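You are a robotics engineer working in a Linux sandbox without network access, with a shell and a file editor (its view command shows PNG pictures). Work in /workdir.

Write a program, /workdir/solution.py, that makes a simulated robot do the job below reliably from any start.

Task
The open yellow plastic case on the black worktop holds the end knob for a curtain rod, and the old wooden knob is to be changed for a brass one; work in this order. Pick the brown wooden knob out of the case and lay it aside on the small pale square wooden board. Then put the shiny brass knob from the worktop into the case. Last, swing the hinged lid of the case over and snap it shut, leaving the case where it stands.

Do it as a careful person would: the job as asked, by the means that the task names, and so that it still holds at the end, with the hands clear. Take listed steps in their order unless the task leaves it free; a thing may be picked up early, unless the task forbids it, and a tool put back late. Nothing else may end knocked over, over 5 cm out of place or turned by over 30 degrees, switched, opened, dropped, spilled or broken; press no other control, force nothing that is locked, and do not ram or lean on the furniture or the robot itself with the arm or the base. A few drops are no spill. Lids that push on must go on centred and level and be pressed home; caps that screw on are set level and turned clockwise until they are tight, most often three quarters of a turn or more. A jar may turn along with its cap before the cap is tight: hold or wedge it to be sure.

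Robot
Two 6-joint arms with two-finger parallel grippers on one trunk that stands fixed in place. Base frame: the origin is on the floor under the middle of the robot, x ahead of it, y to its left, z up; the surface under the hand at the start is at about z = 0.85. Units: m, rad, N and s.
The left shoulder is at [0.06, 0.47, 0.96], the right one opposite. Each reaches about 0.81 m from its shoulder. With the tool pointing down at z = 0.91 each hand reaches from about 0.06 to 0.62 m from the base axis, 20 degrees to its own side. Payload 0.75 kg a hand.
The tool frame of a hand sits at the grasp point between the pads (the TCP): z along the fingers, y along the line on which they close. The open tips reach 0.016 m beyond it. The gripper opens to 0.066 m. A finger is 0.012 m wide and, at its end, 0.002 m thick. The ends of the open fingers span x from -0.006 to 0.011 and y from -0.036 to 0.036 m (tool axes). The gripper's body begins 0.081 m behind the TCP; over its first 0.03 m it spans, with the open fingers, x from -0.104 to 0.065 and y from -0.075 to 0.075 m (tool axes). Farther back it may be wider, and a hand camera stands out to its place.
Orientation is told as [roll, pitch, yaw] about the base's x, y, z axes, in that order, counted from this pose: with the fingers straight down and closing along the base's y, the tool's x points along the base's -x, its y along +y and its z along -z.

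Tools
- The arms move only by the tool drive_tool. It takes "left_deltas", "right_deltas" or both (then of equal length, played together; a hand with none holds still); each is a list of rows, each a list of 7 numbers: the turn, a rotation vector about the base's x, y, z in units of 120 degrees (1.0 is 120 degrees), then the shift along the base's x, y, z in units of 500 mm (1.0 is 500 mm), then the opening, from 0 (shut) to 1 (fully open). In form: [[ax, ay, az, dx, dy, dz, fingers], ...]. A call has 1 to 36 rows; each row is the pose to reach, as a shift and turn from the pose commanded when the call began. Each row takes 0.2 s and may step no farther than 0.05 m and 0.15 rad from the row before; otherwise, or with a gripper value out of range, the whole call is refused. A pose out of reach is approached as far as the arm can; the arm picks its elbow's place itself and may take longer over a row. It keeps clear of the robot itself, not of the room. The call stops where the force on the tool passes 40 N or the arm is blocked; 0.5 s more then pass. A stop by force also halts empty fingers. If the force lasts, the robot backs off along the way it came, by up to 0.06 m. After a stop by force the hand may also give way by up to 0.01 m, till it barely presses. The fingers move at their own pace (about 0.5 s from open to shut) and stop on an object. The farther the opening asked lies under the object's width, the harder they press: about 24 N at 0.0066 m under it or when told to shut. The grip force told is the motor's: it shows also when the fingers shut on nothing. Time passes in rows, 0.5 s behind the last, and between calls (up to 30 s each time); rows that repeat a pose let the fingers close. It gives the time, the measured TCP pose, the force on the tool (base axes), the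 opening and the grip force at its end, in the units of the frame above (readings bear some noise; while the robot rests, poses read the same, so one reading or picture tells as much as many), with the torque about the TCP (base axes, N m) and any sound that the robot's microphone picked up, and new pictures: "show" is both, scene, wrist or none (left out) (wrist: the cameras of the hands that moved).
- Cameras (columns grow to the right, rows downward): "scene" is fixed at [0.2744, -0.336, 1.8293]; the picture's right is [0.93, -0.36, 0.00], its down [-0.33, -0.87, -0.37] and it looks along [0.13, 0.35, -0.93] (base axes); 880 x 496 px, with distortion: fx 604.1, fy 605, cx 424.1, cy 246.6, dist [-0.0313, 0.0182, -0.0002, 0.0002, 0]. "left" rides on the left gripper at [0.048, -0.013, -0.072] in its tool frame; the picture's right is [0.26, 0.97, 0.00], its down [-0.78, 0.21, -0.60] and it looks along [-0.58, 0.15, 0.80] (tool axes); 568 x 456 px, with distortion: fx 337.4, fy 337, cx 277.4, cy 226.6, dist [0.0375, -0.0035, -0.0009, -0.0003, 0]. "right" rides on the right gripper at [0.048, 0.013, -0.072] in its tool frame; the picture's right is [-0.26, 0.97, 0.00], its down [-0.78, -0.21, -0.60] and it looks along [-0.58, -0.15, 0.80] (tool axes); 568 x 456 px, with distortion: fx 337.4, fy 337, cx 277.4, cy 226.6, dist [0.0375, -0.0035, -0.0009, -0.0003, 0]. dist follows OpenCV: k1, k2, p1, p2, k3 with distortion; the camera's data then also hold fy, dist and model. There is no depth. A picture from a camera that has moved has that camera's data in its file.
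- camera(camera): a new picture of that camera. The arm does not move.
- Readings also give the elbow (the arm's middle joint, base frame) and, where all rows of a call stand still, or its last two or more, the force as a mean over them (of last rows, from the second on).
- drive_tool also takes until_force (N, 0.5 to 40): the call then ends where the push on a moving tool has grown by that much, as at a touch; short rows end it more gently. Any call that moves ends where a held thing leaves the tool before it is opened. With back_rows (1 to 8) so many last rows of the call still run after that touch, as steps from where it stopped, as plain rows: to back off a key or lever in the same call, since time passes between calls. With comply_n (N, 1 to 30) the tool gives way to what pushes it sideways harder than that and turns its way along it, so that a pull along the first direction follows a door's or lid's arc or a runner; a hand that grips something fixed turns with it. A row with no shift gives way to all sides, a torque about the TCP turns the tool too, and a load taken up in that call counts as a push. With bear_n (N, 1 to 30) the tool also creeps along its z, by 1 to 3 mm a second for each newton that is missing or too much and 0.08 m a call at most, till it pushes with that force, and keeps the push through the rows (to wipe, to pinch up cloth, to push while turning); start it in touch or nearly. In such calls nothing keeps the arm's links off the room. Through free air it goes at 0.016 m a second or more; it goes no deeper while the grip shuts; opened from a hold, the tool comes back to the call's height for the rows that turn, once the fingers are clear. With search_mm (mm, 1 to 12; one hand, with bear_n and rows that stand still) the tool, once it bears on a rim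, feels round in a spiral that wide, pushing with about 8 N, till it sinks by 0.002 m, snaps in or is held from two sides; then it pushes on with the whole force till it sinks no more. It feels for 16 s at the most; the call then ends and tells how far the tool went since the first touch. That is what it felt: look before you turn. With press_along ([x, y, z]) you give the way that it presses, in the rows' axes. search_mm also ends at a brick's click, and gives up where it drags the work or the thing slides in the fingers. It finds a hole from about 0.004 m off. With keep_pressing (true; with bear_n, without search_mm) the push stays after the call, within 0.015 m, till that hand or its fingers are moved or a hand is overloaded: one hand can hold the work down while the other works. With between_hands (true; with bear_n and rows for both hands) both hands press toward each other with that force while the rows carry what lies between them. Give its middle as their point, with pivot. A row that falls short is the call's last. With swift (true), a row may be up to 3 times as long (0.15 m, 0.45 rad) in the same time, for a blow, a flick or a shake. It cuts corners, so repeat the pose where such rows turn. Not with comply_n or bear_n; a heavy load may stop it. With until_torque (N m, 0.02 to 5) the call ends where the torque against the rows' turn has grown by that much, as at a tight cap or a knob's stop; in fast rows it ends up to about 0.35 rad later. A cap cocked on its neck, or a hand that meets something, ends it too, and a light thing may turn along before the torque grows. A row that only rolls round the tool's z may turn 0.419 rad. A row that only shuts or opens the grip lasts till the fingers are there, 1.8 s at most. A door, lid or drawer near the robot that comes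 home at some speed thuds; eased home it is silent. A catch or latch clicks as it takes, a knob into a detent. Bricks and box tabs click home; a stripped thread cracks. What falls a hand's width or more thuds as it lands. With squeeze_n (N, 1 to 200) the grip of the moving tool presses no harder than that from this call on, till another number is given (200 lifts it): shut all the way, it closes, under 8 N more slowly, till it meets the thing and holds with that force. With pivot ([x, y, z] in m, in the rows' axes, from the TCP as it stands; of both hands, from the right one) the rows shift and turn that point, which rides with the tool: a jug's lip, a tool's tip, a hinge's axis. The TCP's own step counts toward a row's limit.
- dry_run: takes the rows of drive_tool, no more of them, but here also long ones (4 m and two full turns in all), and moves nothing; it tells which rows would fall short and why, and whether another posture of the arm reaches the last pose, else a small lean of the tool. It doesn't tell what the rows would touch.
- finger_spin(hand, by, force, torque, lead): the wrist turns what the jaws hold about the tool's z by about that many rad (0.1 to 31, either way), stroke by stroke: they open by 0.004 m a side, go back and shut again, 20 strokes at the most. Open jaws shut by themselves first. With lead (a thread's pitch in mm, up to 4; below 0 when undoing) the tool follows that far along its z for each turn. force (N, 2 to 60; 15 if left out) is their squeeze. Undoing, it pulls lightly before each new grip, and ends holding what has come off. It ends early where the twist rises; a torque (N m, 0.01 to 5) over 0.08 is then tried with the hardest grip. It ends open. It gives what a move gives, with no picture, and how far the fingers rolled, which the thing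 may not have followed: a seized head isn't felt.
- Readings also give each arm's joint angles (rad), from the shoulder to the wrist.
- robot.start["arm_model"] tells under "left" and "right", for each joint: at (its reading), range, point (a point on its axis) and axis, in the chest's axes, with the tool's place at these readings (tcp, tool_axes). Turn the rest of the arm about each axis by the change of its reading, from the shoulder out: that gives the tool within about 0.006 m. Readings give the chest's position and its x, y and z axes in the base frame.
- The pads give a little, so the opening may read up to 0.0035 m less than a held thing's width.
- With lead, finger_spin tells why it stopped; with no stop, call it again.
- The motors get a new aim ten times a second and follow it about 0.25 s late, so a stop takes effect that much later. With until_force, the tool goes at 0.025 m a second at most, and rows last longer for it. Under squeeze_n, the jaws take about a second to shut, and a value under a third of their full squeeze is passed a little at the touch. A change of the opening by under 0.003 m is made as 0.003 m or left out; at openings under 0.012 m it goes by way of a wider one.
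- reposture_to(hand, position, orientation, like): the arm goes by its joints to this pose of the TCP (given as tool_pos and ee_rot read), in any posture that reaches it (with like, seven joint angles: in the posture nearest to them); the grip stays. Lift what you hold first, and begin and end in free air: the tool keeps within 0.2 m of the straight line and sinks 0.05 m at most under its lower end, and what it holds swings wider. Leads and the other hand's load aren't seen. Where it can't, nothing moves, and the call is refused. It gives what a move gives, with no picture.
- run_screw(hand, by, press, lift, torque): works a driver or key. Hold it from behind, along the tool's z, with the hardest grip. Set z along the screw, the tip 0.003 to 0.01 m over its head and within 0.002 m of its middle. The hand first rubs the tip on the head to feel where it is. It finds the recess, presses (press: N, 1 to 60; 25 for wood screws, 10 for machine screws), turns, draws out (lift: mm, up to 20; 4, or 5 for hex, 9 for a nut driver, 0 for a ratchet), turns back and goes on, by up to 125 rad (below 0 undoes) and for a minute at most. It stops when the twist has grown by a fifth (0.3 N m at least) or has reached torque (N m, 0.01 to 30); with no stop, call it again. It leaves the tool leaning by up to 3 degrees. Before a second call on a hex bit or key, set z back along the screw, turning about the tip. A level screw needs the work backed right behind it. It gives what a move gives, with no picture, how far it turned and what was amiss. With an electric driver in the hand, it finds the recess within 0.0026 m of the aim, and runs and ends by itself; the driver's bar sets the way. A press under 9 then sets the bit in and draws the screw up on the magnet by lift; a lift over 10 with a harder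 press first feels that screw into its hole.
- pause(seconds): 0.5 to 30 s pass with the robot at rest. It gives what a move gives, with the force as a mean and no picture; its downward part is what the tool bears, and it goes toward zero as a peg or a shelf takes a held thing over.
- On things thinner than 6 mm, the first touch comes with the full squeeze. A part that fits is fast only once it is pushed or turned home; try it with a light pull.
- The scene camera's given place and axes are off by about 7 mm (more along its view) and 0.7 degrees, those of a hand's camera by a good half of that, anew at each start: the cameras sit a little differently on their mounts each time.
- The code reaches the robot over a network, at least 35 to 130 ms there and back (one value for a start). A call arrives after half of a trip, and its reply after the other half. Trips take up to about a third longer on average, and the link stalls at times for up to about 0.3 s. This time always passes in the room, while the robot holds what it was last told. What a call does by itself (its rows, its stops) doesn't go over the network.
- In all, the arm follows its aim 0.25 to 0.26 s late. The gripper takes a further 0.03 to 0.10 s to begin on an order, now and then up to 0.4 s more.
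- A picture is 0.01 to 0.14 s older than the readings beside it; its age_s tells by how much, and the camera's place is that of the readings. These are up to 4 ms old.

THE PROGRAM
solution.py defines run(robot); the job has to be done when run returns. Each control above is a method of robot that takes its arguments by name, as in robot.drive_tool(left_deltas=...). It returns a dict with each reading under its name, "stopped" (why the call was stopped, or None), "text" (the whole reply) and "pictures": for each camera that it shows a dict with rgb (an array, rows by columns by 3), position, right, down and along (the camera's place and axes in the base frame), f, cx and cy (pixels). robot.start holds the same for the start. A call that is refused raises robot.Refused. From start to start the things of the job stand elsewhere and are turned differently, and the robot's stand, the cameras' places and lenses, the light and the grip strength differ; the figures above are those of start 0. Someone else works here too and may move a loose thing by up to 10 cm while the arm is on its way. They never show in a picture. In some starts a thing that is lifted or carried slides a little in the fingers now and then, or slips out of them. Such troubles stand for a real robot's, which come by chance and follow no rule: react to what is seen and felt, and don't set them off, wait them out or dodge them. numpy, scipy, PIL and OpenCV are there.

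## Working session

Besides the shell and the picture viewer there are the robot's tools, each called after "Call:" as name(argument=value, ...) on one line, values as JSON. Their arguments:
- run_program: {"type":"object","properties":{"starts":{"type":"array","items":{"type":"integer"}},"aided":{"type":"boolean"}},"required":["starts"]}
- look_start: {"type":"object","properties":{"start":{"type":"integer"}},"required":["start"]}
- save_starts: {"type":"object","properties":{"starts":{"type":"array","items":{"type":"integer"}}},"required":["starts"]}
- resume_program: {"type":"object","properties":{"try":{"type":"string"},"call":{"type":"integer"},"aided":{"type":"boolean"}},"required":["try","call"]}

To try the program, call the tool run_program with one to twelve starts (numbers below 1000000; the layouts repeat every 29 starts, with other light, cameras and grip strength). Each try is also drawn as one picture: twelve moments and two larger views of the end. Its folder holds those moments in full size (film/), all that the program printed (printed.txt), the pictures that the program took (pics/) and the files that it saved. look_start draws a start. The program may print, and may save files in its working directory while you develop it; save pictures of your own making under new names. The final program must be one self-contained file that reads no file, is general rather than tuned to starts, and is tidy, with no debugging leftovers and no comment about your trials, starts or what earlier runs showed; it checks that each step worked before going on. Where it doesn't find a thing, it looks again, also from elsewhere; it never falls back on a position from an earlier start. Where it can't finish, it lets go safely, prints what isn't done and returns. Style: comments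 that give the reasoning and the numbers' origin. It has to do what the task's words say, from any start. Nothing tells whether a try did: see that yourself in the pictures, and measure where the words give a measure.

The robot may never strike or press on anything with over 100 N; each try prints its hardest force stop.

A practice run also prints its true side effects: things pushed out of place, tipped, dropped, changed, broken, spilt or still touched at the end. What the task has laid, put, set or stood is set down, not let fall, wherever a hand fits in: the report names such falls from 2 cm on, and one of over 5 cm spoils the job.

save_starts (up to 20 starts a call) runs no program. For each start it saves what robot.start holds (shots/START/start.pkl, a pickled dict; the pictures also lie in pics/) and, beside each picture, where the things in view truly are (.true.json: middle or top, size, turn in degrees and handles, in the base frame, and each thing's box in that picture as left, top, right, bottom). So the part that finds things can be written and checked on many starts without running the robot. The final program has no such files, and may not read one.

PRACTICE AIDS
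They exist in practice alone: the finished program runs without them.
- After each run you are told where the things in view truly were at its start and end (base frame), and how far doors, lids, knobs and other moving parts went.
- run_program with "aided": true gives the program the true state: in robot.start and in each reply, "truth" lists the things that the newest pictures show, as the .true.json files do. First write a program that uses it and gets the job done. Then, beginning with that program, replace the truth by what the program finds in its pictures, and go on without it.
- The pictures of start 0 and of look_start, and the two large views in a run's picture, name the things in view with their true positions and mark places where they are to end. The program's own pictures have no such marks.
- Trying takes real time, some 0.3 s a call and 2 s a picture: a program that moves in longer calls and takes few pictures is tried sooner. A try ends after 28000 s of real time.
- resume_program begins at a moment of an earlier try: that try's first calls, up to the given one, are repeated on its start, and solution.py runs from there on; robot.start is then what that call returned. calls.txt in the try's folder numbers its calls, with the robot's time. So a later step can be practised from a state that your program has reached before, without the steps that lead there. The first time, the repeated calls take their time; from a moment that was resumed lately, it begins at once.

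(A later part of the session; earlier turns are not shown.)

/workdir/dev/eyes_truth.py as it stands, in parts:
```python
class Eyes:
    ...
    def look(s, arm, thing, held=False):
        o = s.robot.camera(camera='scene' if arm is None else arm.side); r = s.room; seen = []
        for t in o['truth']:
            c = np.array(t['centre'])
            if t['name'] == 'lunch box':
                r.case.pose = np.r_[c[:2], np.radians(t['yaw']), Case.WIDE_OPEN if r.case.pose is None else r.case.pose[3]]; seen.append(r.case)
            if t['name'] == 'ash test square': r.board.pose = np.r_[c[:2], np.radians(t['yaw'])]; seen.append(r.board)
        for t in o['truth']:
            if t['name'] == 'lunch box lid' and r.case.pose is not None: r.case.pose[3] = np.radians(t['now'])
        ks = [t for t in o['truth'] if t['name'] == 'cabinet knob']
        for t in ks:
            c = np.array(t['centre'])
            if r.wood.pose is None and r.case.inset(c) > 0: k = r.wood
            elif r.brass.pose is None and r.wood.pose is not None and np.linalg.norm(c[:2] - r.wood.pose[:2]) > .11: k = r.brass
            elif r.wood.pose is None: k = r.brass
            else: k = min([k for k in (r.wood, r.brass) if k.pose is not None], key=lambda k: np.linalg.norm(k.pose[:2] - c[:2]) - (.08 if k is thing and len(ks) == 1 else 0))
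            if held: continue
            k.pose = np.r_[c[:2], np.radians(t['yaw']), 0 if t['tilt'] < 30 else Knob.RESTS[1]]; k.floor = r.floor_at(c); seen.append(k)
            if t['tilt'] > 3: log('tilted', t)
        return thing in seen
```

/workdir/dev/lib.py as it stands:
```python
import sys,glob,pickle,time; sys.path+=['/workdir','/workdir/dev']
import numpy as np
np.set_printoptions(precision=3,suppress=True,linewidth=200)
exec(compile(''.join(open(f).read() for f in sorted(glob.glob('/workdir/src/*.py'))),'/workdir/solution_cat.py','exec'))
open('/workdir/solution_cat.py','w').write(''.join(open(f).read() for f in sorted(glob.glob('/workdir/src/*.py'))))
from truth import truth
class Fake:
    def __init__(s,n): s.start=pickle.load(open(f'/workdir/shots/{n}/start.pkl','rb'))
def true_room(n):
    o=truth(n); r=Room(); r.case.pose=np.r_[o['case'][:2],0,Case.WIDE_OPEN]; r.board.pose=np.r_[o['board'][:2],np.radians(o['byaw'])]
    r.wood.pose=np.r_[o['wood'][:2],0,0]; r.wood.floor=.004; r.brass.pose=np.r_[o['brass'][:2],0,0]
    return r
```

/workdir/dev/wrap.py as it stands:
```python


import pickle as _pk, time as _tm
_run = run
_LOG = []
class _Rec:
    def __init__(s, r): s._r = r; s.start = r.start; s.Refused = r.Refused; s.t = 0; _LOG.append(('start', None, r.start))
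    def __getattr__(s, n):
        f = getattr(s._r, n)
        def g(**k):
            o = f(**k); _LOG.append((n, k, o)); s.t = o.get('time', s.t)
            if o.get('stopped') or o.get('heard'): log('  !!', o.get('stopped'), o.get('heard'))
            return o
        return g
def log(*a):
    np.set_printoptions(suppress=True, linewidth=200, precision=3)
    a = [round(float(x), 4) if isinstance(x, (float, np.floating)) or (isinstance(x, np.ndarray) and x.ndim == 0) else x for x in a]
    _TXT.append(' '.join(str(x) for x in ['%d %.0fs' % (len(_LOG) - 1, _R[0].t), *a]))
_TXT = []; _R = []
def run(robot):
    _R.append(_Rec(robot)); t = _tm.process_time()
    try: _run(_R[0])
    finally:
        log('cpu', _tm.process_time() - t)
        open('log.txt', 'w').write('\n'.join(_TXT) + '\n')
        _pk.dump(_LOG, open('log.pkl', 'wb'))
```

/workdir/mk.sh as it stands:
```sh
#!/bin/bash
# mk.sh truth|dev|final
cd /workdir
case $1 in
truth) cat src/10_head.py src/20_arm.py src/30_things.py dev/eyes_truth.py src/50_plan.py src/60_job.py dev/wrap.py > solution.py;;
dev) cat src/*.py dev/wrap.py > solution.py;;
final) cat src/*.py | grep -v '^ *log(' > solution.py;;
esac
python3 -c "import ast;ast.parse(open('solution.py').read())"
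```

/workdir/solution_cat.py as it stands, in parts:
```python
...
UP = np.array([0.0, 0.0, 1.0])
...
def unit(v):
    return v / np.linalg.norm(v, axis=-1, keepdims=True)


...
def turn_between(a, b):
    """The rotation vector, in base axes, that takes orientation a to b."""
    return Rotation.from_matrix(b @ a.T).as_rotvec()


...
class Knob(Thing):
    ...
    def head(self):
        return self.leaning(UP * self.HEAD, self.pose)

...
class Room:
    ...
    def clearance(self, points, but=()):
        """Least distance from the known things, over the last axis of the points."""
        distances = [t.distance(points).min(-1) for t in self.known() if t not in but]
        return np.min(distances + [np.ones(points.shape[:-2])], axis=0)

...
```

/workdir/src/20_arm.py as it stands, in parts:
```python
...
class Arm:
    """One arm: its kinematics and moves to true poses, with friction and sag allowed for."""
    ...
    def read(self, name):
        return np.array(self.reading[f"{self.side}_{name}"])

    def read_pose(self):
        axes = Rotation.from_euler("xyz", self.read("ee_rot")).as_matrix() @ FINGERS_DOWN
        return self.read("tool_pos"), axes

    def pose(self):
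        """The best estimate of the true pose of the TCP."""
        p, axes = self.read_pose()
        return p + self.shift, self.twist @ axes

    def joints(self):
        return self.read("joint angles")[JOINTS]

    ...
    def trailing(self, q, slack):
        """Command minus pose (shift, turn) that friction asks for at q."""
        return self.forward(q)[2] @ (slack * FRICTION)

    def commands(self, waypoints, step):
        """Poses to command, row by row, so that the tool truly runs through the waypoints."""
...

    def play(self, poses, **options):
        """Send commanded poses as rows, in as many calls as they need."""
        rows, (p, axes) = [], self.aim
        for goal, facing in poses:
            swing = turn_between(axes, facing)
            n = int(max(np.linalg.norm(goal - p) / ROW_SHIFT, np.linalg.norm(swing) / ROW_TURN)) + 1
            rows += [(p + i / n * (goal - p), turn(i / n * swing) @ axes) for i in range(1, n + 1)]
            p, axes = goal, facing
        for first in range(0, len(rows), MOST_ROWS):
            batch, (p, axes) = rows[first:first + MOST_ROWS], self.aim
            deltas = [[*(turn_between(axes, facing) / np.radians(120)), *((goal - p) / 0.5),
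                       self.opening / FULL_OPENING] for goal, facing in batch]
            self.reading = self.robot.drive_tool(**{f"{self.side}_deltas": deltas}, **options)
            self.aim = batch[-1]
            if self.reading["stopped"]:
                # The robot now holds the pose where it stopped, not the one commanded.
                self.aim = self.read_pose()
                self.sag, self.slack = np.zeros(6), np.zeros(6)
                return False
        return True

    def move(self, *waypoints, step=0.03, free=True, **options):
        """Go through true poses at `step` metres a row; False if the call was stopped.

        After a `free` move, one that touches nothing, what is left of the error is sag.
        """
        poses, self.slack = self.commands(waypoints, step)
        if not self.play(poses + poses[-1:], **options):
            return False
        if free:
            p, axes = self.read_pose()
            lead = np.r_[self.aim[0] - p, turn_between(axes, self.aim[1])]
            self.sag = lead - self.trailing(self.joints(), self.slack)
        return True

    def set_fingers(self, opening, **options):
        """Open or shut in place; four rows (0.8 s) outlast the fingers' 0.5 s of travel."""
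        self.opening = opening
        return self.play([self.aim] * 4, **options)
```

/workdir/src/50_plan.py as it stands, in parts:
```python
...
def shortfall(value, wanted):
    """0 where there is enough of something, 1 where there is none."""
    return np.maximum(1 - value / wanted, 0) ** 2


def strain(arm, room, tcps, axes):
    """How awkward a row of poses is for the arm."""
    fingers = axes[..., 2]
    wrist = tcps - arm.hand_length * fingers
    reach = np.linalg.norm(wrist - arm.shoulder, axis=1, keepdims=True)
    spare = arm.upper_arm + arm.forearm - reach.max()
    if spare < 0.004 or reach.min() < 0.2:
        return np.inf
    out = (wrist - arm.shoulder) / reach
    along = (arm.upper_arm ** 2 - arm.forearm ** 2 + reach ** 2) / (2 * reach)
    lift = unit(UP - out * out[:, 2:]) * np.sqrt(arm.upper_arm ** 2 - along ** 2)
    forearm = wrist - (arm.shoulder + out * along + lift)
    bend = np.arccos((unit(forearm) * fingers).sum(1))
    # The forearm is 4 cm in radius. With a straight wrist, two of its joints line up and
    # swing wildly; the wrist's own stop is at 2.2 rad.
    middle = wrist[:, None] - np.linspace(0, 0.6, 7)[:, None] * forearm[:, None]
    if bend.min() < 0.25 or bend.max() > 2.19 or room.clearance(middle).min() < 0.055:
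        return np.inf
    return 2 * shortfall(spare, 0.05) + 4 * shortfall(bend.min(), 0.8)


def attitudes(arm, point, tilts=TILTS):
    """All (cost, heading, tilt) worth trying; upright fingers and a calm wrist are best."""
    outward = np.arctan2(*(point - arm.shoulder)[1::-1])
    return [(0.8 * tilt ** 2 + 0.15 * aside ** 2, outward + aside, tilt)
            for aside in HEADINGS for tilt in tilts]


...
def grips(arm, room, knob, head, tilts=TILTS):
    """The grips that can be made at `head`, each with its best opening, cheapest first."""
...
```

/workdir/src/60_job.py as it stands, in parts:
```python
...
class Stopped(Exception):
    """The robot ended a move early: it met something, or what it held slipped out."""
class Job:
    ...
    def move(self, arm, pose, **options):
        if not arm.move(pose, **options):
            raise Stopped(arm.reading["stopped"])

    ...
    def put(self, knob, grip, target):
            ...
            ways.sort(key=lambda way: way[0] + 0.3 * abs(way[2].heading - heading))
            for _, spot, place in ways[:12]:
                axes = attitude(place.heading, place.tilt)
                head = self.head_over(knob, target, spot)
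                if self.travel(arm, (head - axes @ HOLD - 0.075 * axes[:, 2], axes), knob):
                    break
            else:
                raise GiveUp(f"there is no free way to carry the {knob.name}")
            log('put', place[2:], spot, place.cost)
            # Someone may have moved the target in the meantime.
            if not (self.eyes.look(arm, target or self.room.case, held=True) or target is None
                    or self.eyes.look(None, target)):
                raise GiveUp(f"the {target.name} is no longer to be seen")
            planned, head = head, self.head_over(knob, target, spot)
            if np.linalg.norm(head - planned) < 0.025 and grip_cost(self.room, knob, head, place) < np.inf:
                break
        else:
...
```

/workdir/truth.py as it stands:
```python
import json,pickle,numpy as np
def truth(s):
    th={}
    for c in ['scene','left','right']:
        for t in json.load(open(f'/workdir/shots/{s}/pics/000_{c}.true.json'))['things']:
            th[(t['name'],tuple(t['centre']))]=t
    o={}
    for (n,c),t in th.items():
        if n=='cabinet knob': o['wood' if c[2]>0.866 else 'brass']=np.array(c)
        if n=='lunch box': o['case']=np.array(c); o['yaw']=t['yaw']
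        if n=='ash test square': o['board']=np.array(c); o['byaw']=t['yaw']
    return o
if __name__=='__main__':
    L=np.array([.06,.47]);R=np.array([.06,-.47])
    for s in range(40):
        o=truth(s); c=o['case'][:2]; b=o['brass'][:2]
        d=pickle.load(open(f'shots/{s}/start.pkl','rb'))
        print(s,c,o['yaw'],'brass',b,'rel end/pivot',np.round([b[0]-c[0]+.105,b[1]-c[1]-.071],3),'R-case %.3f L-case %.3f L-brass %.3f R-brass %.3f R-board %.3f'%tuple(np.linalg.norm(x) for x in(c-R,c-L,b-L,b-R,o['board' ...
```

View /tmp/m.jpg

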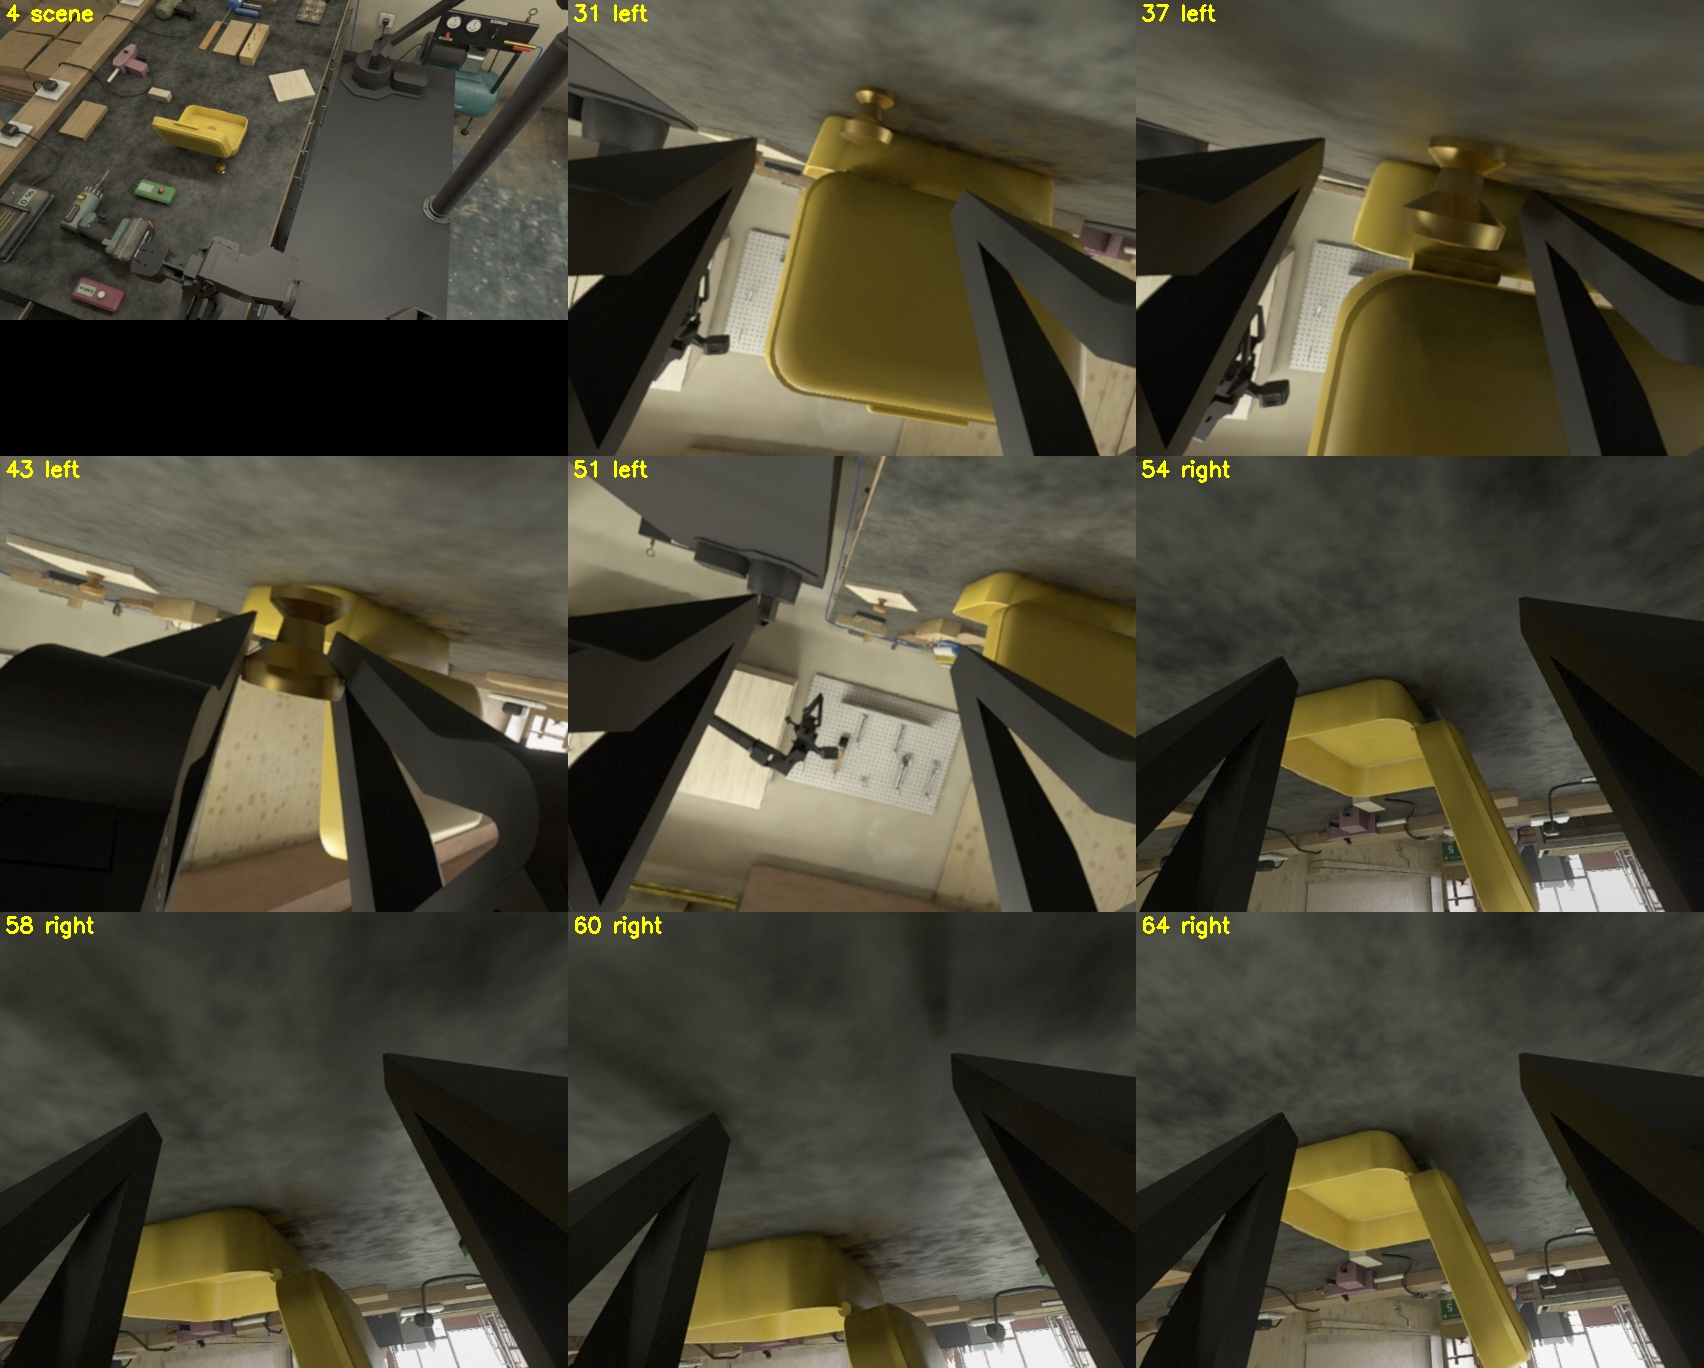

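```bash
cd /workdir; python3 - <<'E'
import pickle
L=pickle.load(open('runs/008_start17/log.pkl','rb')); print(L[42][2]['text'][:900]); print(L[42][2].keys())
s=open('src/50_plan.py').read()
old=s[s.index("    lift = unit(UP - out"):s.index("def attitudes")]
new='''    lift = unit(UP - out * out[:, 2:]) * np.sqrt(arm.upper_arm ** 2 - along ** 2)
    forearm = wrist - (arm.shoulder + out * along + lift)
    bend = np.arccos((unit(forearm) * fingers).sum(1))
    wrist_axis = unit(np.cross(forearm, fingers))
    forearm_roll = np.arccos(np.clip((wrist_axis * unit(np.cross(UP, out))).sum(1), -1, 1))
    hand_roll = np.arccos(np.clip((wrist_axis * axes[..., 1]).sum(1), -1, 1))
    # With a straight wrist the two rolls line up and swing wildly. The bend's stop is at
    # 2.2 rad and those of the rolls at 3.05 rad. The forearm is 4 cm in radius.
    middle = wrist[:, None] - np.linspace(0, 0.6, 7)[:, None] * forearm[:, None]
    if (bend.min() < 0.25 or bend.max() > 2.19 or forearm_roll.max() > 2.4 or hand_roll.max() > 2.75
            or room.clearance(middle).min() < 0.055):
        return np.inf
    return 2 * shortfall(spare, 0.05) + 4 * shortfall(bend.min(), 0.8)


'''
open('src/50_plan.py','w').write(s.replace(old,new))
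s=open('src/20_arm.py').read()
old=s[s.index("            if self.reading[\"stopped\"]:"):s.index("    def set_fingers")]
new='''            if self.reading["stopped"]:
                return self.start_afresh()
        return True

    def start_afresh(self):
        """After a move that failed, the robot holds the pose it has, not the one commanded."""
        self.aim, self.sag, self.slack = self.read_pose(), np.zeros(6), np.zeros(6)
        return False

    def move(self, *waypoints, step=0.03, free=True):
        """Go through true poses at `step` metres a row; False if stopped or not arrived.

        After a `free` move, one that touches nothing, what is left of the error is sag.
        """
        poses, self.slack = self.commands(waypoints, step)
        if not self.play(poses + poses[-1:]):
            return False
        if free:
            p, axes = self.read_pose()
            lead = np.r_[self.aim[0] - p, turn_between(axes, self.aim[1])]
            sag = lead - self.trailing(self.joints(), self.slack)
            # Sag changes by up to 15 mm and a few degrees from one posture to another.
            if np.linalg.norm(sag[:3] - self.sag[:3]) > 0.035 or np.linalg.norm(sag[3:] - self.sag[3:]) > 0.2:
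                return self.start_afresh()
            self.sag = sag
        return True

'''
s=s.replace(old,new).replace("def play(self, poses, **options)","def play(self, poses)").replace('deltas}, **options)','deltas})').replace("def set_fingers(self, opening, **options)","def set_fingers(self, opening)").replace("* 4, **options)","* 4)")
open('src/20_arm.py','w').write(s)
s=open('src/60_job.py').read()
s=s.replace('raise Stopped(arm.reading["stopped"])','raise Stopped(arm.reading["stopped"] or "the hand did not get there")')
open('src/60_job.py','w').write(s)
E
cat > /tmp/t3.py <<'E'
import sys; sys.path.append('/workdir/dev')
from lib import *
for n in (9,1,6,18,8):
    rb=Fake(n); arms=[Arm(rb,'left'),Arm(rb,'right')]; r=true_room(n); print('case',r.case.pose[:2])
    for dy in(.04,.02,0,-.02,-.04):
        row=[]
        for dx in(-.075,-.05,0,.05,.065,.08):
            r.wood.pose[:2]=r.case.pose[:2]+[dx,dy]; G=sum([grips(a,r,r.wood,r.wood.head())[:1] for a in arms],[])
            if G: g=min(G,key=cost_of); row.append('%s%4.1f h%4d t%2d o%d'%(g.arm.side[0],g.cost,np.degrees(g.heading),round(np.degrees(g.tilt)),g.opening*1e3))
            else: row.append('-'*19)
        print('%5.2f'%dy,' | '.join(row))
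E
time python3 /tmp/t3.py
```

```text
time: 60.8
left_tool_pos: [0.2974, 0.1128, 0.9154]
left_ee_rot: [-0.047, -1.044, -0.953]
left_force: [3.2, -5.2, -7.0]
left_wrist_torque: [0.06, 0.04, 0.01]
left_width: 0.0254
left_gripper_force: 33.2
left_joint angles: [0.969, 0.058, 0.0, 2.442, 3.054, 0.401, -3.054]
left_elbow: [0.1041, 0.4068, 1.2562]
left hand out of reach, approached as far as the arm can: row 1 (row 1: joint 4, 6 at its end (1 is at the shoulder); short by 0.017 m and 0.07 rad)
right_tool_pos: [0.2525, -0.4706, 1.135]
right_ee_rot: [0.004, -0.178, -0.009]
right_force: [-2.4, 0.0, -1.7]
right_wrist_torque: [0.05, -0.14, 0.03]
right_width: 0.0659
right_gripper_force: 0.1
right_joint angles: [-0.003, -0.627, 0.0, 1.88, 0.002, 1.71, 0.003]
right_elbow: [-0.068, -0.4701, 1.238]
left joints allow a turn about the tool's z of: [0.0, -6.109]
chest position: [0.0, -0.0001, 0.9599]
chest axes: [[1.0, 0.0, 0.0], [0.0, 1.0, 0.
dict_keys(['stopped', 'text', 'time', 'left_tool_pos', 'left_ee_rot', 'left_force', 'left_wrist_torque', 'left_width', 'left_gripper_force', 'left_joint angles', 'left_elbow', 'left hand out of reach, approached as far as the arm can', 'right_tool_pos', 'right_ee_rot', 'right_force', 'right_wrist_torque', 'right_width', 'right_gripper_force', 'right_joint angles', 'right_elbow', "left joints allow a turn about the tool's z of", 'chest position', 'chest axes', 'truth', 'pictures'])
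case [ 0.5 -0.1]
 0.04 r 4.9 h  88 t26 o66 | r 3.3 h  86 t32 o44 | r 2.6 h  92 t32 o66 | r 3.4 h  89 t36 o44 | r 5.5 h  69 t36 o44 | r 5.5 h  88 t36 o66
 0.02 r 5.0 h  86 t20 o66 | r 1.6 h 114 t26 o44 | r 0.3 h  81 t26 o66 | r 1.3 h  58 t26 o44 | r 2.8 h  27 t36 o44 | r 5.0 h  86 t36 o66
 0.00 r 2.2 h  -4 t 0 o66 | r 1.2 h  13 t20 o54 | r 0.2 h  70 t20 o66 | r 1.0 h  47 t20 o44 | r 1.5 h  16 t26 o44 | r 4.3 h   5 t26 o66
-0.02 r 3.5 h   3 t 0 o44 | r 1.9 h  91 t10 o44 | r 0.5 h  88 t10 o66 | r 2.3 h  75 t20 o44 | r 2.9 h -15 t32 o44 | r 4.4 h  83 t36 o66
-0.04 r 4.5 h  -7 t 0 o66 | r 2.7 h  90 t 0 o44 | r 3.4 h  86 t 0 o66 | r 4.7 h   3 t20 o66 | r 4.6 h   3 t20 o66 | r 4.3 h  22 t20 o66
case [0.5 0. ]
 0.04 r 5.0 h  84 t26 o66 | r 3.2 h  92 t36 o44 | r 3.5 h  89 t36 o66 | r 6.5 h  76 t44 o66 | ------------------- | -------------------
 0.02 r 5.4 h  83 t26 o66 | r 2.4 h 101 t26 o44 | r 1.1 h  68 t32 o66 | r 2.0 h  45 t40 o44 | r 3.1 h  24 t44 o44 | -------------------
 0.00 r 5.2 h  92 t20 o66 | r 1.6 h  10 t26 o54 | r 0.7 h  76 t26 o66 | r 2.6 h  13 t36 o44 | r 3.0 h  12 t40 o44 | r 6.3 h   2 t48 o66
-0.02 r 5.0 h  90 t20 o66 | r 2.3 h  99 t20 o44 | r 1.8 h  85 t20 o66 | r 4.5 h  -7 t48 o44 | r 4.8 h  -8 t48 o44 | r 6.5 h  80 t44 o66
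-0.04 r 4.9 h   0 t10 o66 | r 4.8 h  87 t10 o44 | r 4.8 h   4 t26 o66 | r 4.9 h   1 t40 o66 | r 5.0 h   0 t44 o66 | r 5.1 h   9 t40 o66
case [0.5  0.05]
 0.04 r 5.3 h  86 t40 o66 | r 4.7 h  85 t36 o44 | r 6.3 h  71 t44 o44 | ------------------- | ------------------- | -------------------
 0.02 r 5.3 h  85 t36 o66 | r 3.8 h  94 t32 o44 | r 2.3 h  50 t36 o54 | l 3.1 h  20 t52 o44 | l 3.4 h  21 t52 o44 | -------------------
 0.00 l 3.3 h   0 t10 o66 | l 1.5 h  12 t20 o54 | l 1.7 h   6 t26 o54 | l 2.2 h   9 t40 o44 | l 2.8 h  10 t40 o44 | -------------------
-0.02 l 5.2 h -90 t10 o66 | l 2.7 h -28 t20 o44 | l 1.6 h -55 t20 o54 | l 2.8 h -11 t36 o44 | l 5.2 h -11 t52 o54 | l 6.6 h   0 t48 o44
-0.04 l 4.9 h -81 t20 o66 | l 2.4 h -89 t20 o44 | l 5.1 h   3 t40 o66 | r 5.5 h   4 t56 o66 | r 5.7 h   3 t60 o66 | r 6.1 h   2 t60 o66
case [0.55 0.  ]
 0.04 r 5.5 h  90 t40 o66 | r 4.3 h  89 t36 o44 | r 6.5 h  76 t44 o66 | ------------------- | ------------------- | -------------------
 0.02 r 5.2 h  89 t36 o66 | r 3.9 h  88 t32 o44 | r 2.1 h  44 t36 o44 | r 3.5 h  42 t44 o44 | r 4.2 h  21 t52 o44 | -------------------
 0.00 r 5.1 h  88 t32 o66 | r 2.3 h   6 t26 o54 | r 2.6 h  73 t32 o66 | r 4.5 h  11 t48 o44 | r 5.3 h  10 t52 o44 | r 7.9 h   9 t60 o44
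-0.02 r 5.1 h  87 t26 o66 | r 3.3 h  85 t26 o44 | r 4.6 h  82 t32 o66 | l 7.2 h -12 t52 o54 | ------------------- | -------------------
-0.04 l 6.1 h -70 t26 o66 | r 4.8 h   4 t26 o66 | r 4.9 h   1 t40 o66 | r 5.5 h   8 t48 o66 | r 5.7 h   7 t52 o66 | r 5.9 h   7 t56 o66
case [0.55 0.05]
 0.04 r 6.6 h  83 t40 o66 | ------------------- | ------------------- | ------------------- | ------------------- | -------------------
 0.02 r 6.4 h  82 t56 o66 | l 5.0 h  17 t36 o44 | l 4.4 h  20 t40 o54 | l 7.1 h  13 t44 o54 | l 7.5 h  14 t52 o54 | -------------------
 0.00 l 5.2 h  -5 t10 o66 | l 1.6 h   6 t26 o54 | l 2.5 h   9 t32 o44 | l 5.1 h   2 t40 o66 | l 5.5 h   2 t44 o66 | l 6.3 h   3 t52 o66
-0.02 l 5.4 h -86 t20 o66 | l 2.9 h -14 t26 o44 | l 2.8 h -11 t36 o44 | l 3.9 h  -9 t44 o44 | l 4.4 h  -8 t48 o44 | l 7.1 h  -7 t60 o44
-0.04 l 5.2 h -77 t26 o66 | l 4.7 h -76 t20 o44 | l 6.2 h  -3 t40 o66 | r 7.1 h  11 t52 o66 | r 7.4 h  10 t56 o66 | r 8.5 h  10 t60 o66
real	1m16.133s
user	1m16.129s
sys	0m0.084s
```

```bash
cd /workdir; python3 - <<'E'
s=open('src/20_arm.py').read()
s=s.replace('''            if self.reading["stopped"]:
                return self.start_afresh()
''','''            if self.reading["stopped"]:
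                return self.start_afresh()
''')
open('src/20_arm.py','w').write(s)
s=open('dev/wrap.py').read()
s=s.replace("            return o\n","            for l in o.get('text', '').split('\\n'):\n                if 'out of reach' in l: log('  !!', l)\n            return o\n")
open('dev/wrap.py','w').write(s)
s=open('dev/eyes_truth.py').read()
s=s.replace("log('tilted', t)","log('tilted', t['centre'], t['tilt'])")
open('dev/eyes_truth.py','w').write(s)
s=open('src/60_job.py').read()
s=s.replace("log('put', place[2:], spot, place.cost)","log('put', np.degrees(place[2:4]), place.opening, spot, place.cost)")
open('src/60_job.py','w').write(s)
E
grep -n "start_afresh" src/20_arm.py; ./mk.sh truth
```

```text
122:                return self.start_afresh()
125:    def start_afresh(self):
144:                return self.start_afresh()
```

Call:
run_program(starts=[46,28,8,9,43,33], aided=true)

```text
start 46: the program ran to its end; ended at 183 s after 104 calls; force stops 0; side effects: none; picture: runs/009_start46/film.png
truly, at the start (base frame, m): cabinet knob middle [0.5, -0.05, 0.868], turned -90.0 degrees; ash test square middle [0.317, -0.33, 0.856], turned 122.0 degrees; lunch box middle [0.5, -0.05, 0.871], turned 0.0 degrees; lunch box lid middle [0.5, 0.062, 0.96], turned to 105.0 degrees (shut 0.0, open 105.0); laser distance meter measure button middle [0.555, 0.49, 0.881], slid to -0.0 (shut 0.0, open 0.005); cordless tool battery pack middle [0.539, 0.354, 0.887], turned -90.0 degrees; laser distance meter middle [0.57, 0.49, 0.863], turned 0.0 degrees
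truly, at the end (base frame, m): cabinet knob middle [0.317, -0.317, 0.876], turned -127.0 degrees; ash test square middle [0.317, -0.33, 0.856], turned 122.0 degrees; lunch box middle [0.501, -0.049, 0.872], turned 0.0 degrees; lunch box lid middle [0.501, -0.052, 0.917], turned to -0.0 degrees (shut 0.0, open 105.0); rail with started screws second screw middle [0.505, -0.49, 0.905], slid to 0.0 (shut 0.0, open 0.022); rail with started screws first screw middle [0.505, -0.43, 0.905], slid to 0.0 (shut 0.0, open 0.022); rail with started screws middle [0.505, -0.49, 0.87], turned -90.0 degrees; cordless tool battery pack middle [0.539, 0.354, 0.887], turned -90.0 degrees; dusty laminate panel middle [0.35, -0.77, 0.859], turned -90.0 degrees; driver pack release button middle [0.529, 0.298, 0.887], slid to -0.0 (shut 0.0, open 0.004); laser distance meter middle [0.57, 0.49, 0.863], turned 0.0 degrees
truly, parts that move: lunch box lid turns from 0 (shut) to 105 (open) degrees: 105 at the start, -0 to 105 on the way, -0 at the end; laser distance meter measure button slides from 0 (shut) to 5 (open) mm: -0 at the start, -0 to -0 on the way, -0 at the end; rail with started screws second screw slides from 0 (shut) to 22 (open) mm: 0 at the start, 0 to 0 on the way, 0 at the end; rail with started screws first screw slides from 0 (shut) to 22 (open) mm: 0 at the start, 0 to 0 on the way, 0 at the end; worktop second top drawer slides from 0 (shut) to 367 (open) mm: 0 at the start, 0 to 0 on the way, 0 at the end; cordless screwdriver trigger slides from 0 (shut) to 7 (open) mm: -0 at the start, -0 to -0 on the way, -0 at the end; cordless screwdriver direction switch turns from 0 (shut) to 50 (open) degrees: -0 at the start, -0 to -0 on the way, -0 at the end; hot glue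 gun trigger slides from 0 (shut) to 14 (open) mm: -0 at the start, -0 to -0 on the way, -0 at the end

start 28: the program ran to its end; ended at 80 s after 48 calls; force stops 0; side effects: knob on the floor; picture: runs/009_start28/film.png
truly, at the start (base frame, m): cabinet knob middle [0.55, 0.05, 0.868], turned -90.0 degrees; ash test square middle [0.391, -0.21, 0.856], turned -78.0 degrees; cabinet knob middle [0.462, 0.154, 0.864], turned 107.0 degrees; lunch box middle [0.55, 0.05, 0.871], turned 0.0 degrees; lunch box lid middle [0.55, 0.162, 0.96], turned to 105.0 degrees (shut 0.0, open 105.0); rail with started screws first screw middle [0.555, -0.33, 0.905], slid to 0.0 (shut 0.0, open 0.022)
truly, at the end (base frame, m): cabinet knob middle [0.39, -0.22, 0.876], turned -143.0 degrees; ash test square middle [0.391, -0.21, 0.856], turned -78.0 degrees; lunch box middle [0.55, 0.05, 0.872], turned 0.0 degrees; lunch box lid middle [0.55, 0.162, 0.96], turned to 105.0 degrees (shut 0.0, open 105.0); dusty laminate panel middle [0.4, -0.67, 0.859], turned -90.0 degrees; rail with started screws third screw middle [0.555, -0.45, 0.905], slid to 0.0 (shut 0.0, open 0.022); rail with started screws second screw middle [0.555, -0.39, 0.905], slid to 0.0 (shut 0.0, open 0.022); rail with started screws first screw middle [0.555, -0.33, 0.905], slid to 0.0 (shut 0.0, open 0.022); driver pack release button middle [0.579, 0.398, 0.887], slid to -0.0 (shut 0.0, open 0.004); rail with started screws middle [0.555, -0.39, 0.87], turned -90.0 degrees; timber moisture meter switch middle [0.596, 0.295, 0.885], turned to -0.0 degrees (shut 0.0, open 50.0); worktop first top drawer middle [0.49, 0.391, 0.713], slid to 0.0 (shut 0.0, open 0.367); cordless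 tool battery pack middle [0.589, 0.454, 0.887], turned -90.0 degrees
truly, parts that move: lunch box lid turns from 0 (shut) to 105 (open) degrees: 105 at the start, 105 to 105 on the way, 105 at the end; rail with started screws first screw slides from 0 (shut) to 22 (open) mm: 0 at the start, 0 to 0 on the way, 0 at the end; driver pack release button slides from 0 (shut) to 4 (open) mm: -0 at the start, -0 to -0 on the way, -0 at the end; rail with started screws third screw slides from 0 (shut) to 22 (open) mm: 0 at the start, 0 to 0 on the way, 0 at the end; rail with started screws second screw slides from 0 (shut) to 22 (open) mm: 0 at the start, 0 to 0 on the way, 0 at the end; worktop second top drawer slides from 0 (shut) to 367 (open) mm: 0 at the start, 0 to 0 on the way, 0 at the end; timber moisture meter switch turns from 0 (shut) to 50 (open) degrees: -0 at the start, -0 to -0 on the way, -0 at the end; worktop second middle drawer slides from 0 (shut) to 367 (open) mm: 0 at the start, 0 to 0 on the way, 0 at the end
Stopped while moving the brass knob: the hand did not get there
Not done: no hand has the reach and the room to move the brass knob

start 8: the program ran to its end; ended at 122 s after 72 calls; force stops 0; side effects: none; picture: runs/009_start8/film.png
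truly, at the start (base frame, m): cabinet knob middle [0.55, 0.05, 0.868], turned -90.0 degrees; ash test square middle [0.381, -0.245, 0.856], turned -163.0 degrees; cabinet knob middle [0.509, 0.355, 0.864], turned 67.0 degrees; lunch box middle [0.55, 0.05, 0.871], turned 0.0 degrees; lunch box lid middle [0.55, 0.162, 0.96], turned to 105.0 degrees (shut 0.0, open 105.0); timber moisture meter switch middle [0.596, 0.295, 0.885], turned to -0.0 degrees (shut 0.0, open 50.0); driver pack release button middle [0.579, 0.398, 0.887], slid to -0.0 (shut 0.0, open 0.004); timber moisture meter middle [0.626, 0.295, 0.863], turned 0.0 degrees; rail with started screws first screw middle [0.555, -0.33, 0.905], slid to 0.0 (shut 0.0, open 0.022)
truly, at the end (base frame, m): cabinet knob middle [0.38, -0.247, 0.876], turned -44.0 degrees; ash test square middle [0.382, -0.244, 0.856], turned -163.0 degrees; lunch box middle [0.553, 0.047, 0.872], turned 0.0 degrees; lunch box lid middle [0.553, 0.044, 0.917], turned to -0.0 degrees (shut 0.0, open 105.0); dusty laminate panel middle [0.4, -0.67, 0.859], turned -90.0 degrees; rail with started screws third screw middle [0.555, -0.45, 0.905], slid to 0.0 (shut 0.0, open 0.022); rail with started screws second screw middle [0.555, -0.39, 0.905], slid to 0.0 (shut 0.0, open 0.022); rail with started screws first screw middle [0.555, -0.33, 0.905], slid to 0.0 (shut 0.0, open 0.022); rail with started screws middle [0.555, -0.39, 0.87], turned -90.0 degrees; driver pack release button middle [0.579, 0.398, 0.887], slid to -0.0 (shut 0.0, open 0.004); cordless tool battery pack middle [0.589, 0.454, 0.887], turned -90.0 degrees
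truly, parts that move: lunch box lid turns from 0 (shut) to 105 (open) degrees: 105 at the start, -0 to 105 on the way, -0 at the end; timber moisture meter switch turns from 0 (shut) to 50 (open) degrees: -0 at the start, -0 to -0 on the way, -0 at the end; driver pack release button slides from 0 (shut) to 4 (open) mm: -0 at the start, -0 to -0 on the way, -0 at the end; rail with started screws first screw slides from 0 (shut) to 22 (open) mm: 0 at the start, 0 to 0 on the way, 0 at the end; rail with started screws third screw slides from 0 (shut) to 22 (open) mm: 0 at the start, 0 to 0 on the way, 0 at the end; rail with started screws second screw slides from 0 (shut) to 22 (open) mm: 0 at the start, 0 to 0 on the way, 0 at the end; worktop second top drawer slides from 0 (shut) to 367 (open) mm: 0 at the start, 0 to 0 on the way, 0 at the end; worktop second middle drawer slides from 0 (shut) to 367 (open) mm: 0 at the start, 0 to 0 on the way, 0 at the end

start 9: the program ran to its end; ended at 141 s after 84 calls; force stops 0; side effects: none; picture: runs/009_start9/film.png
truly, at the start (base frame, m): cabinet knob middle [0.5, -0.1, 0.868], turned -90.0 degrees; ash test square middle [0.336, -0.341, 0.856], turned 34.0 degrees; cabinet knob middle [0.404, 0.158, 0.864], turned 41.0 degrees; lunch box middle [0.5, -0.1, 0.871], turned 0.0 degrees; lunch box lid middle [0.5, 0.012, 0.96], turned to 105.0 degrees (shut 0.0, open 105.0); timber moisture meter switch middle [0.546, 0.145, 0.885], turned to -0.0 degrees (shut 0.0, open 50.0); driver pack release button middle [0.529, 0.248, 0.887], slid to -0.0 (shut 0.0, open 0.004); timber moisture meter middle [0.576, 0.145, 0.863], turned 0.0 degrees; rail with started screws first screw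 middle [0.505, -0.48, 0.905], slid to 0.0 (shut 0.0, open 0.022); cordless tool battery pack middle [0.539, 0.304, 0.887], turned -90.0 degrees
truly, at the end (base frame, m): cabinet knob middle [0.334, -0.351, 0.876], turned -89.0 degrees; ash test square middle [0.336, -0.341, 0.856], turned 35.0 degrees; lunch box middle [0.502, -0.1, 0.872], turned 1.0 degrees; lunch box lid middle [0.502, -0.103, 0.917], turned to -0.0 degrees (shut 0.0, open 105.0); rail with started screws first screw middle [0.505, -0.48, 0.905], slid to 0.0 (shut 0.0, open 0.022); rail with started screws middle [0.505, -0.54, 0.87], turned -90.0 degrees; laser distance meter measure button middle [0.555, 0.44, 0.881], slid to -0.0 (shut 0.0, open 0.005); cordless tool battery pack middle [0.539, 0.304, 0.887], turned -90.0 degrees; laser distance meter middle [0.57, 0.44, 0.863], turned 0.0 degrees
truly, parts that move: lunch box lid turns from 0 (shut) to 105 (open) degrees: 105 at the start, -0 to 105 on the way, -0 at the end; timber moisture meter switch turns from 0 (shut) to 50 (open) degrees: -0 at the start, -0 to -0 on the way, -0 at the end; driver pack release button slides from 0 (shut) to 4 (open) mm: -0 at the start, -0 to -0 on the way, -0 at the end; rail with started screws first screw slides from 0 (shut) to 22 (open) mm: 0 at the start, 0 to 0 on the way, 0 at the end; laser distance meter measure button slides from 0 (shut) to 5 (open) mm: -0 at the start, -0 to -0 on the way, -0 at the end; cordless screwdriver trigger slides from 0 (shut) to 7 (open) mm: -0 at the start, -0 to -0 on the way, -0 at the end; cordless screwdriver direction switch turns from 0 (shut) to 50 (open) degrees: -0 at the start, -0 to -0 on the way, -0 at the end; worktop first top drawer slides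 from 0 (shut) to 367 (open) mm: 0 at the start, 0 to 0 on the way, 0 at the end

start 43: the program ran to its end; ended at 135 s after 81 calls; force stops 0; side effects: none; picture: runs/009_start43/film.png
truly, at the start (base frame, m): cabinet knob middle [0.5, 0.0, 0.868], turned -90.0 degrees; ash test square middle [0.328, -0.325, 0.856], turned 75.0 degrees; cabinet knob middle [0.374, 0.101, 0.864], turned -114.0 degrees; lunch box middle [0.5, 0.0, 0.871], turned 0.0 degrees; lunch box lid middle [0.5, 0.112, 0.96], turned to 105.0 degrees (shut 0.0, open 105.0); rail with started screws first screw middle [0.505, -0.38, 0.905], slid to 0.0 (shut 0.0, open 0.022); rail with started screws second screw middle [0.505, -0.44, 0.905], slid to 0.0 (shut 0.0, open 0.022); timber moisture meter switch middle [0.546, 0.245, 0.885], turned to -0.0 degrees (shut 0.0, open 50.0); rail with started screws middle [0.505, -0.44, 0.87], turned -90.0 degrees; timber moisture meter middle [0.576, 0.245, 0.863], turned 0.0 degrees; driver pack release button middle [0.529, 0.348, 0.887], slid to -0.0 (shut 0.0, open 0.004)
truly, at the end (base frame, m): cabinet knob middle [0.343, -0.321, 0.876], turned -97.0 degrees; ash test square middle [0.344, -0.325, 0.856], turned 75.0 degrees; lunch box middle [0.501, 0.0, 0.872], turned -1.0 degrees; lunch box lid middle [0.501, -0.003, 0.917], turned to -0.0 degrees (shut 0.0, open 105.0); rail with started screws second screw middle [0.505, -0.44, 0.905], slid to 0.0 (shut 0.0, open 0.022); rail with started screws first screw middle [0.505, -0.38, 0.905], slid to 0.0 (shut 0.0, open 0.022); rail with started screws middle [0.505, -0.44, 0.87], turned -90.0 degrees; cordless tool battery pack middle [0.539, 0.404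, 0.887], turned -90.0 degrees; dusty laminate panel middle [0.35, -0.72, 0.859], turned -90.0 degrees; driver pack release button middle [0.529, 0.348, 0.887], slid to -0.0 (shut 0.0, open 0.004); laser distance meter measure button middle [0.555, 0.54, 0.881], slid to -0.0 (shut 0.0, open 0.005); laser distance meter middle [0.57, 0.54, 0.863], turned 0.0 degrees
truly, parts that move: lunch box lid turns from 0 (shut) to 105 (open) degrees: 105 at the start, -0 to 105 on the way, -0 at the end; rail with started screws first screw slides from 0 (shut) to 22 (open) mm: 0 at the start, 0 to 0 on the way, 0 at the end; rail with started screws second screw slides from 0 (shut) to 22 (open) mm: 0 at the start, 0 to 0 on the way, 0 at the end; timber moisture meter switch turns from 0 (shut) to 50 (open) degrees: -0 at the start, -0 to -0 on the way, -0 at the end; driver pack release button slides from 0 (shut) to 4 (open) mm: -0 at the start, -0 to -0 on the way, -0 at the end; laser distance meter measure button slides from 0 (shut) to 5 (open) mm: -0 at the start, -0 to -0 on the way, -0 at the end; cordless screwdriver trigger slides from 0 (shut) to 7 (open) mm: -0 at the start, -0 to -0 on the way, -0 at the end; worktop first top drawer slides from 0 (shut) to 367 (open) mm: 0 at the start, 0 to 0 on the way, 0 at the end

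start 33: the program ran to its end; ended at 19 s after 12 calls; force stops 0; side effects: none; picture: runs/009_start33/film.png
truly, at the start (base frame, m): cabinet knob middle [0.5, 0.0, 0.868], turned -90.0 degrees; ash test square middle [0.478, -0.196, 0.856], turned -58.0 degrees; cabinet knob middle [0.281, 0.161, 0.864], turned 106.0 degrees; lunch box middle [0.5, 0.0, 0.871], turned 0.0 degrees; lunch box lid middle [0.5, 0.112, 0.96], turned to 105.0 degrees (shut 0.0, open 105.0); timber moisture meter switch middle [0.546, 0.245, 0.885], turned to -0.0 degrees (shut 0.0, open 50.0); rail with started screws first screw middle [0.505, -0.38, 0.905], slid to 0.0 (shut 0.0, open 0.022); timber moisture meter middle [0.576, 0.245, 0.863], turned 0.0 degrees; driver pack release button middle [0.529, 0.348, 0.887], slid to -0.0 (shut 0.0, open 0.004)
truly, at the end (base frame, m): cabinet knob middle [0.553, -0.036, 0.868], turned -93.0 degrees; ash test square middle [0.478, -0.196, 0.856], turned -58.0 degrees; cabinet knob middle [0.281, 0.161, 0.864], turned 106.0 degrees; lunch box middle [0.5, 0.0, 0.872], turned 0.0 degrees; lunch box lid middle [0.5, 0.112, 0.96], turned to 105.0 degrees (shut 0.0, open 105.0); jig stop block middle [0.73, -0.1, 0.864], turned 0.0 degrees; timber moisture meter switch middle [0.546, 0.245, 0.885], turned to -0.0 degrees (shut 0.0, open 50.0); timber moisture meter middle [0.576, 0.245, 0.863], turned 0.0 degrees; rail with started screws first screw middle [0.505, -0.38, 0.905], slid to 0.0 (shut 0.0, open 0.022); cordless tool battery pack middle [0.539, 0.404, 0.887], turned -90.0 degrees; driver pack release button middle [0.529, 0.348, 0.887], slid to -0.0 (shut 0.0, open 0.004); rail with started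 screws second screw middle [0.505, -0.44, 0.905], slid to 0.0 (shut 0.0, open 0.022); laser distance meter measure button middle [0.555, 0.54, 0.881], slid to -0.0 (shut 0.0, open 0.005); rail with started screws middle [0.505, -0.44, 0.87], turned -90.0 degrees; laser distance meter middle [0.57, 0.54, 0.863], turned 0.0 degrees; plywood backing board middle [0.6, -0.46, 0.859], turned -90.0 degrees
truly, parts that move: lunch box lid turns from 0 (shut) to 105 (open) degrees: 105 at the start, 105 to 105 on the way, 105 at the end; timber moisture meter switch turns from 0 (shut) to 50 (open) degrees: -0 at the start, -0 to -0 on the way, -0 at the end; rail with started screws first screw slides from 0 (shut) to 22 (open) mm: 0 at the start, 0 to 0 on the way, 0 at the end; driver pack release button slides from 0 (shut) to 4 (open) mm: -0 at the start, -0 to -0 on the way, -0 at the end; laser distance meter measure button slides from 0 (shut) to 5 (open) mm: -0 at the start, -0 to -0 on the way, -0 at the end; rail with started screws third screw slides from 0 (shut) to 22 (open) mm: 0 at the start, 0 to 0 on the way, 0 at the end; rail with started screws second screw slides from 0 (shut) to 22 (open) mm: 0 at the start, 0 to 0 on the way, 0 at the end; cordless screwdriver trigger slides from 0 (shut) to 7 (open) mm: -0 at the start, -0 to -0 on the way, -0 at the end
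Not done: no hand has the reach and the room to move the wooden knob
```

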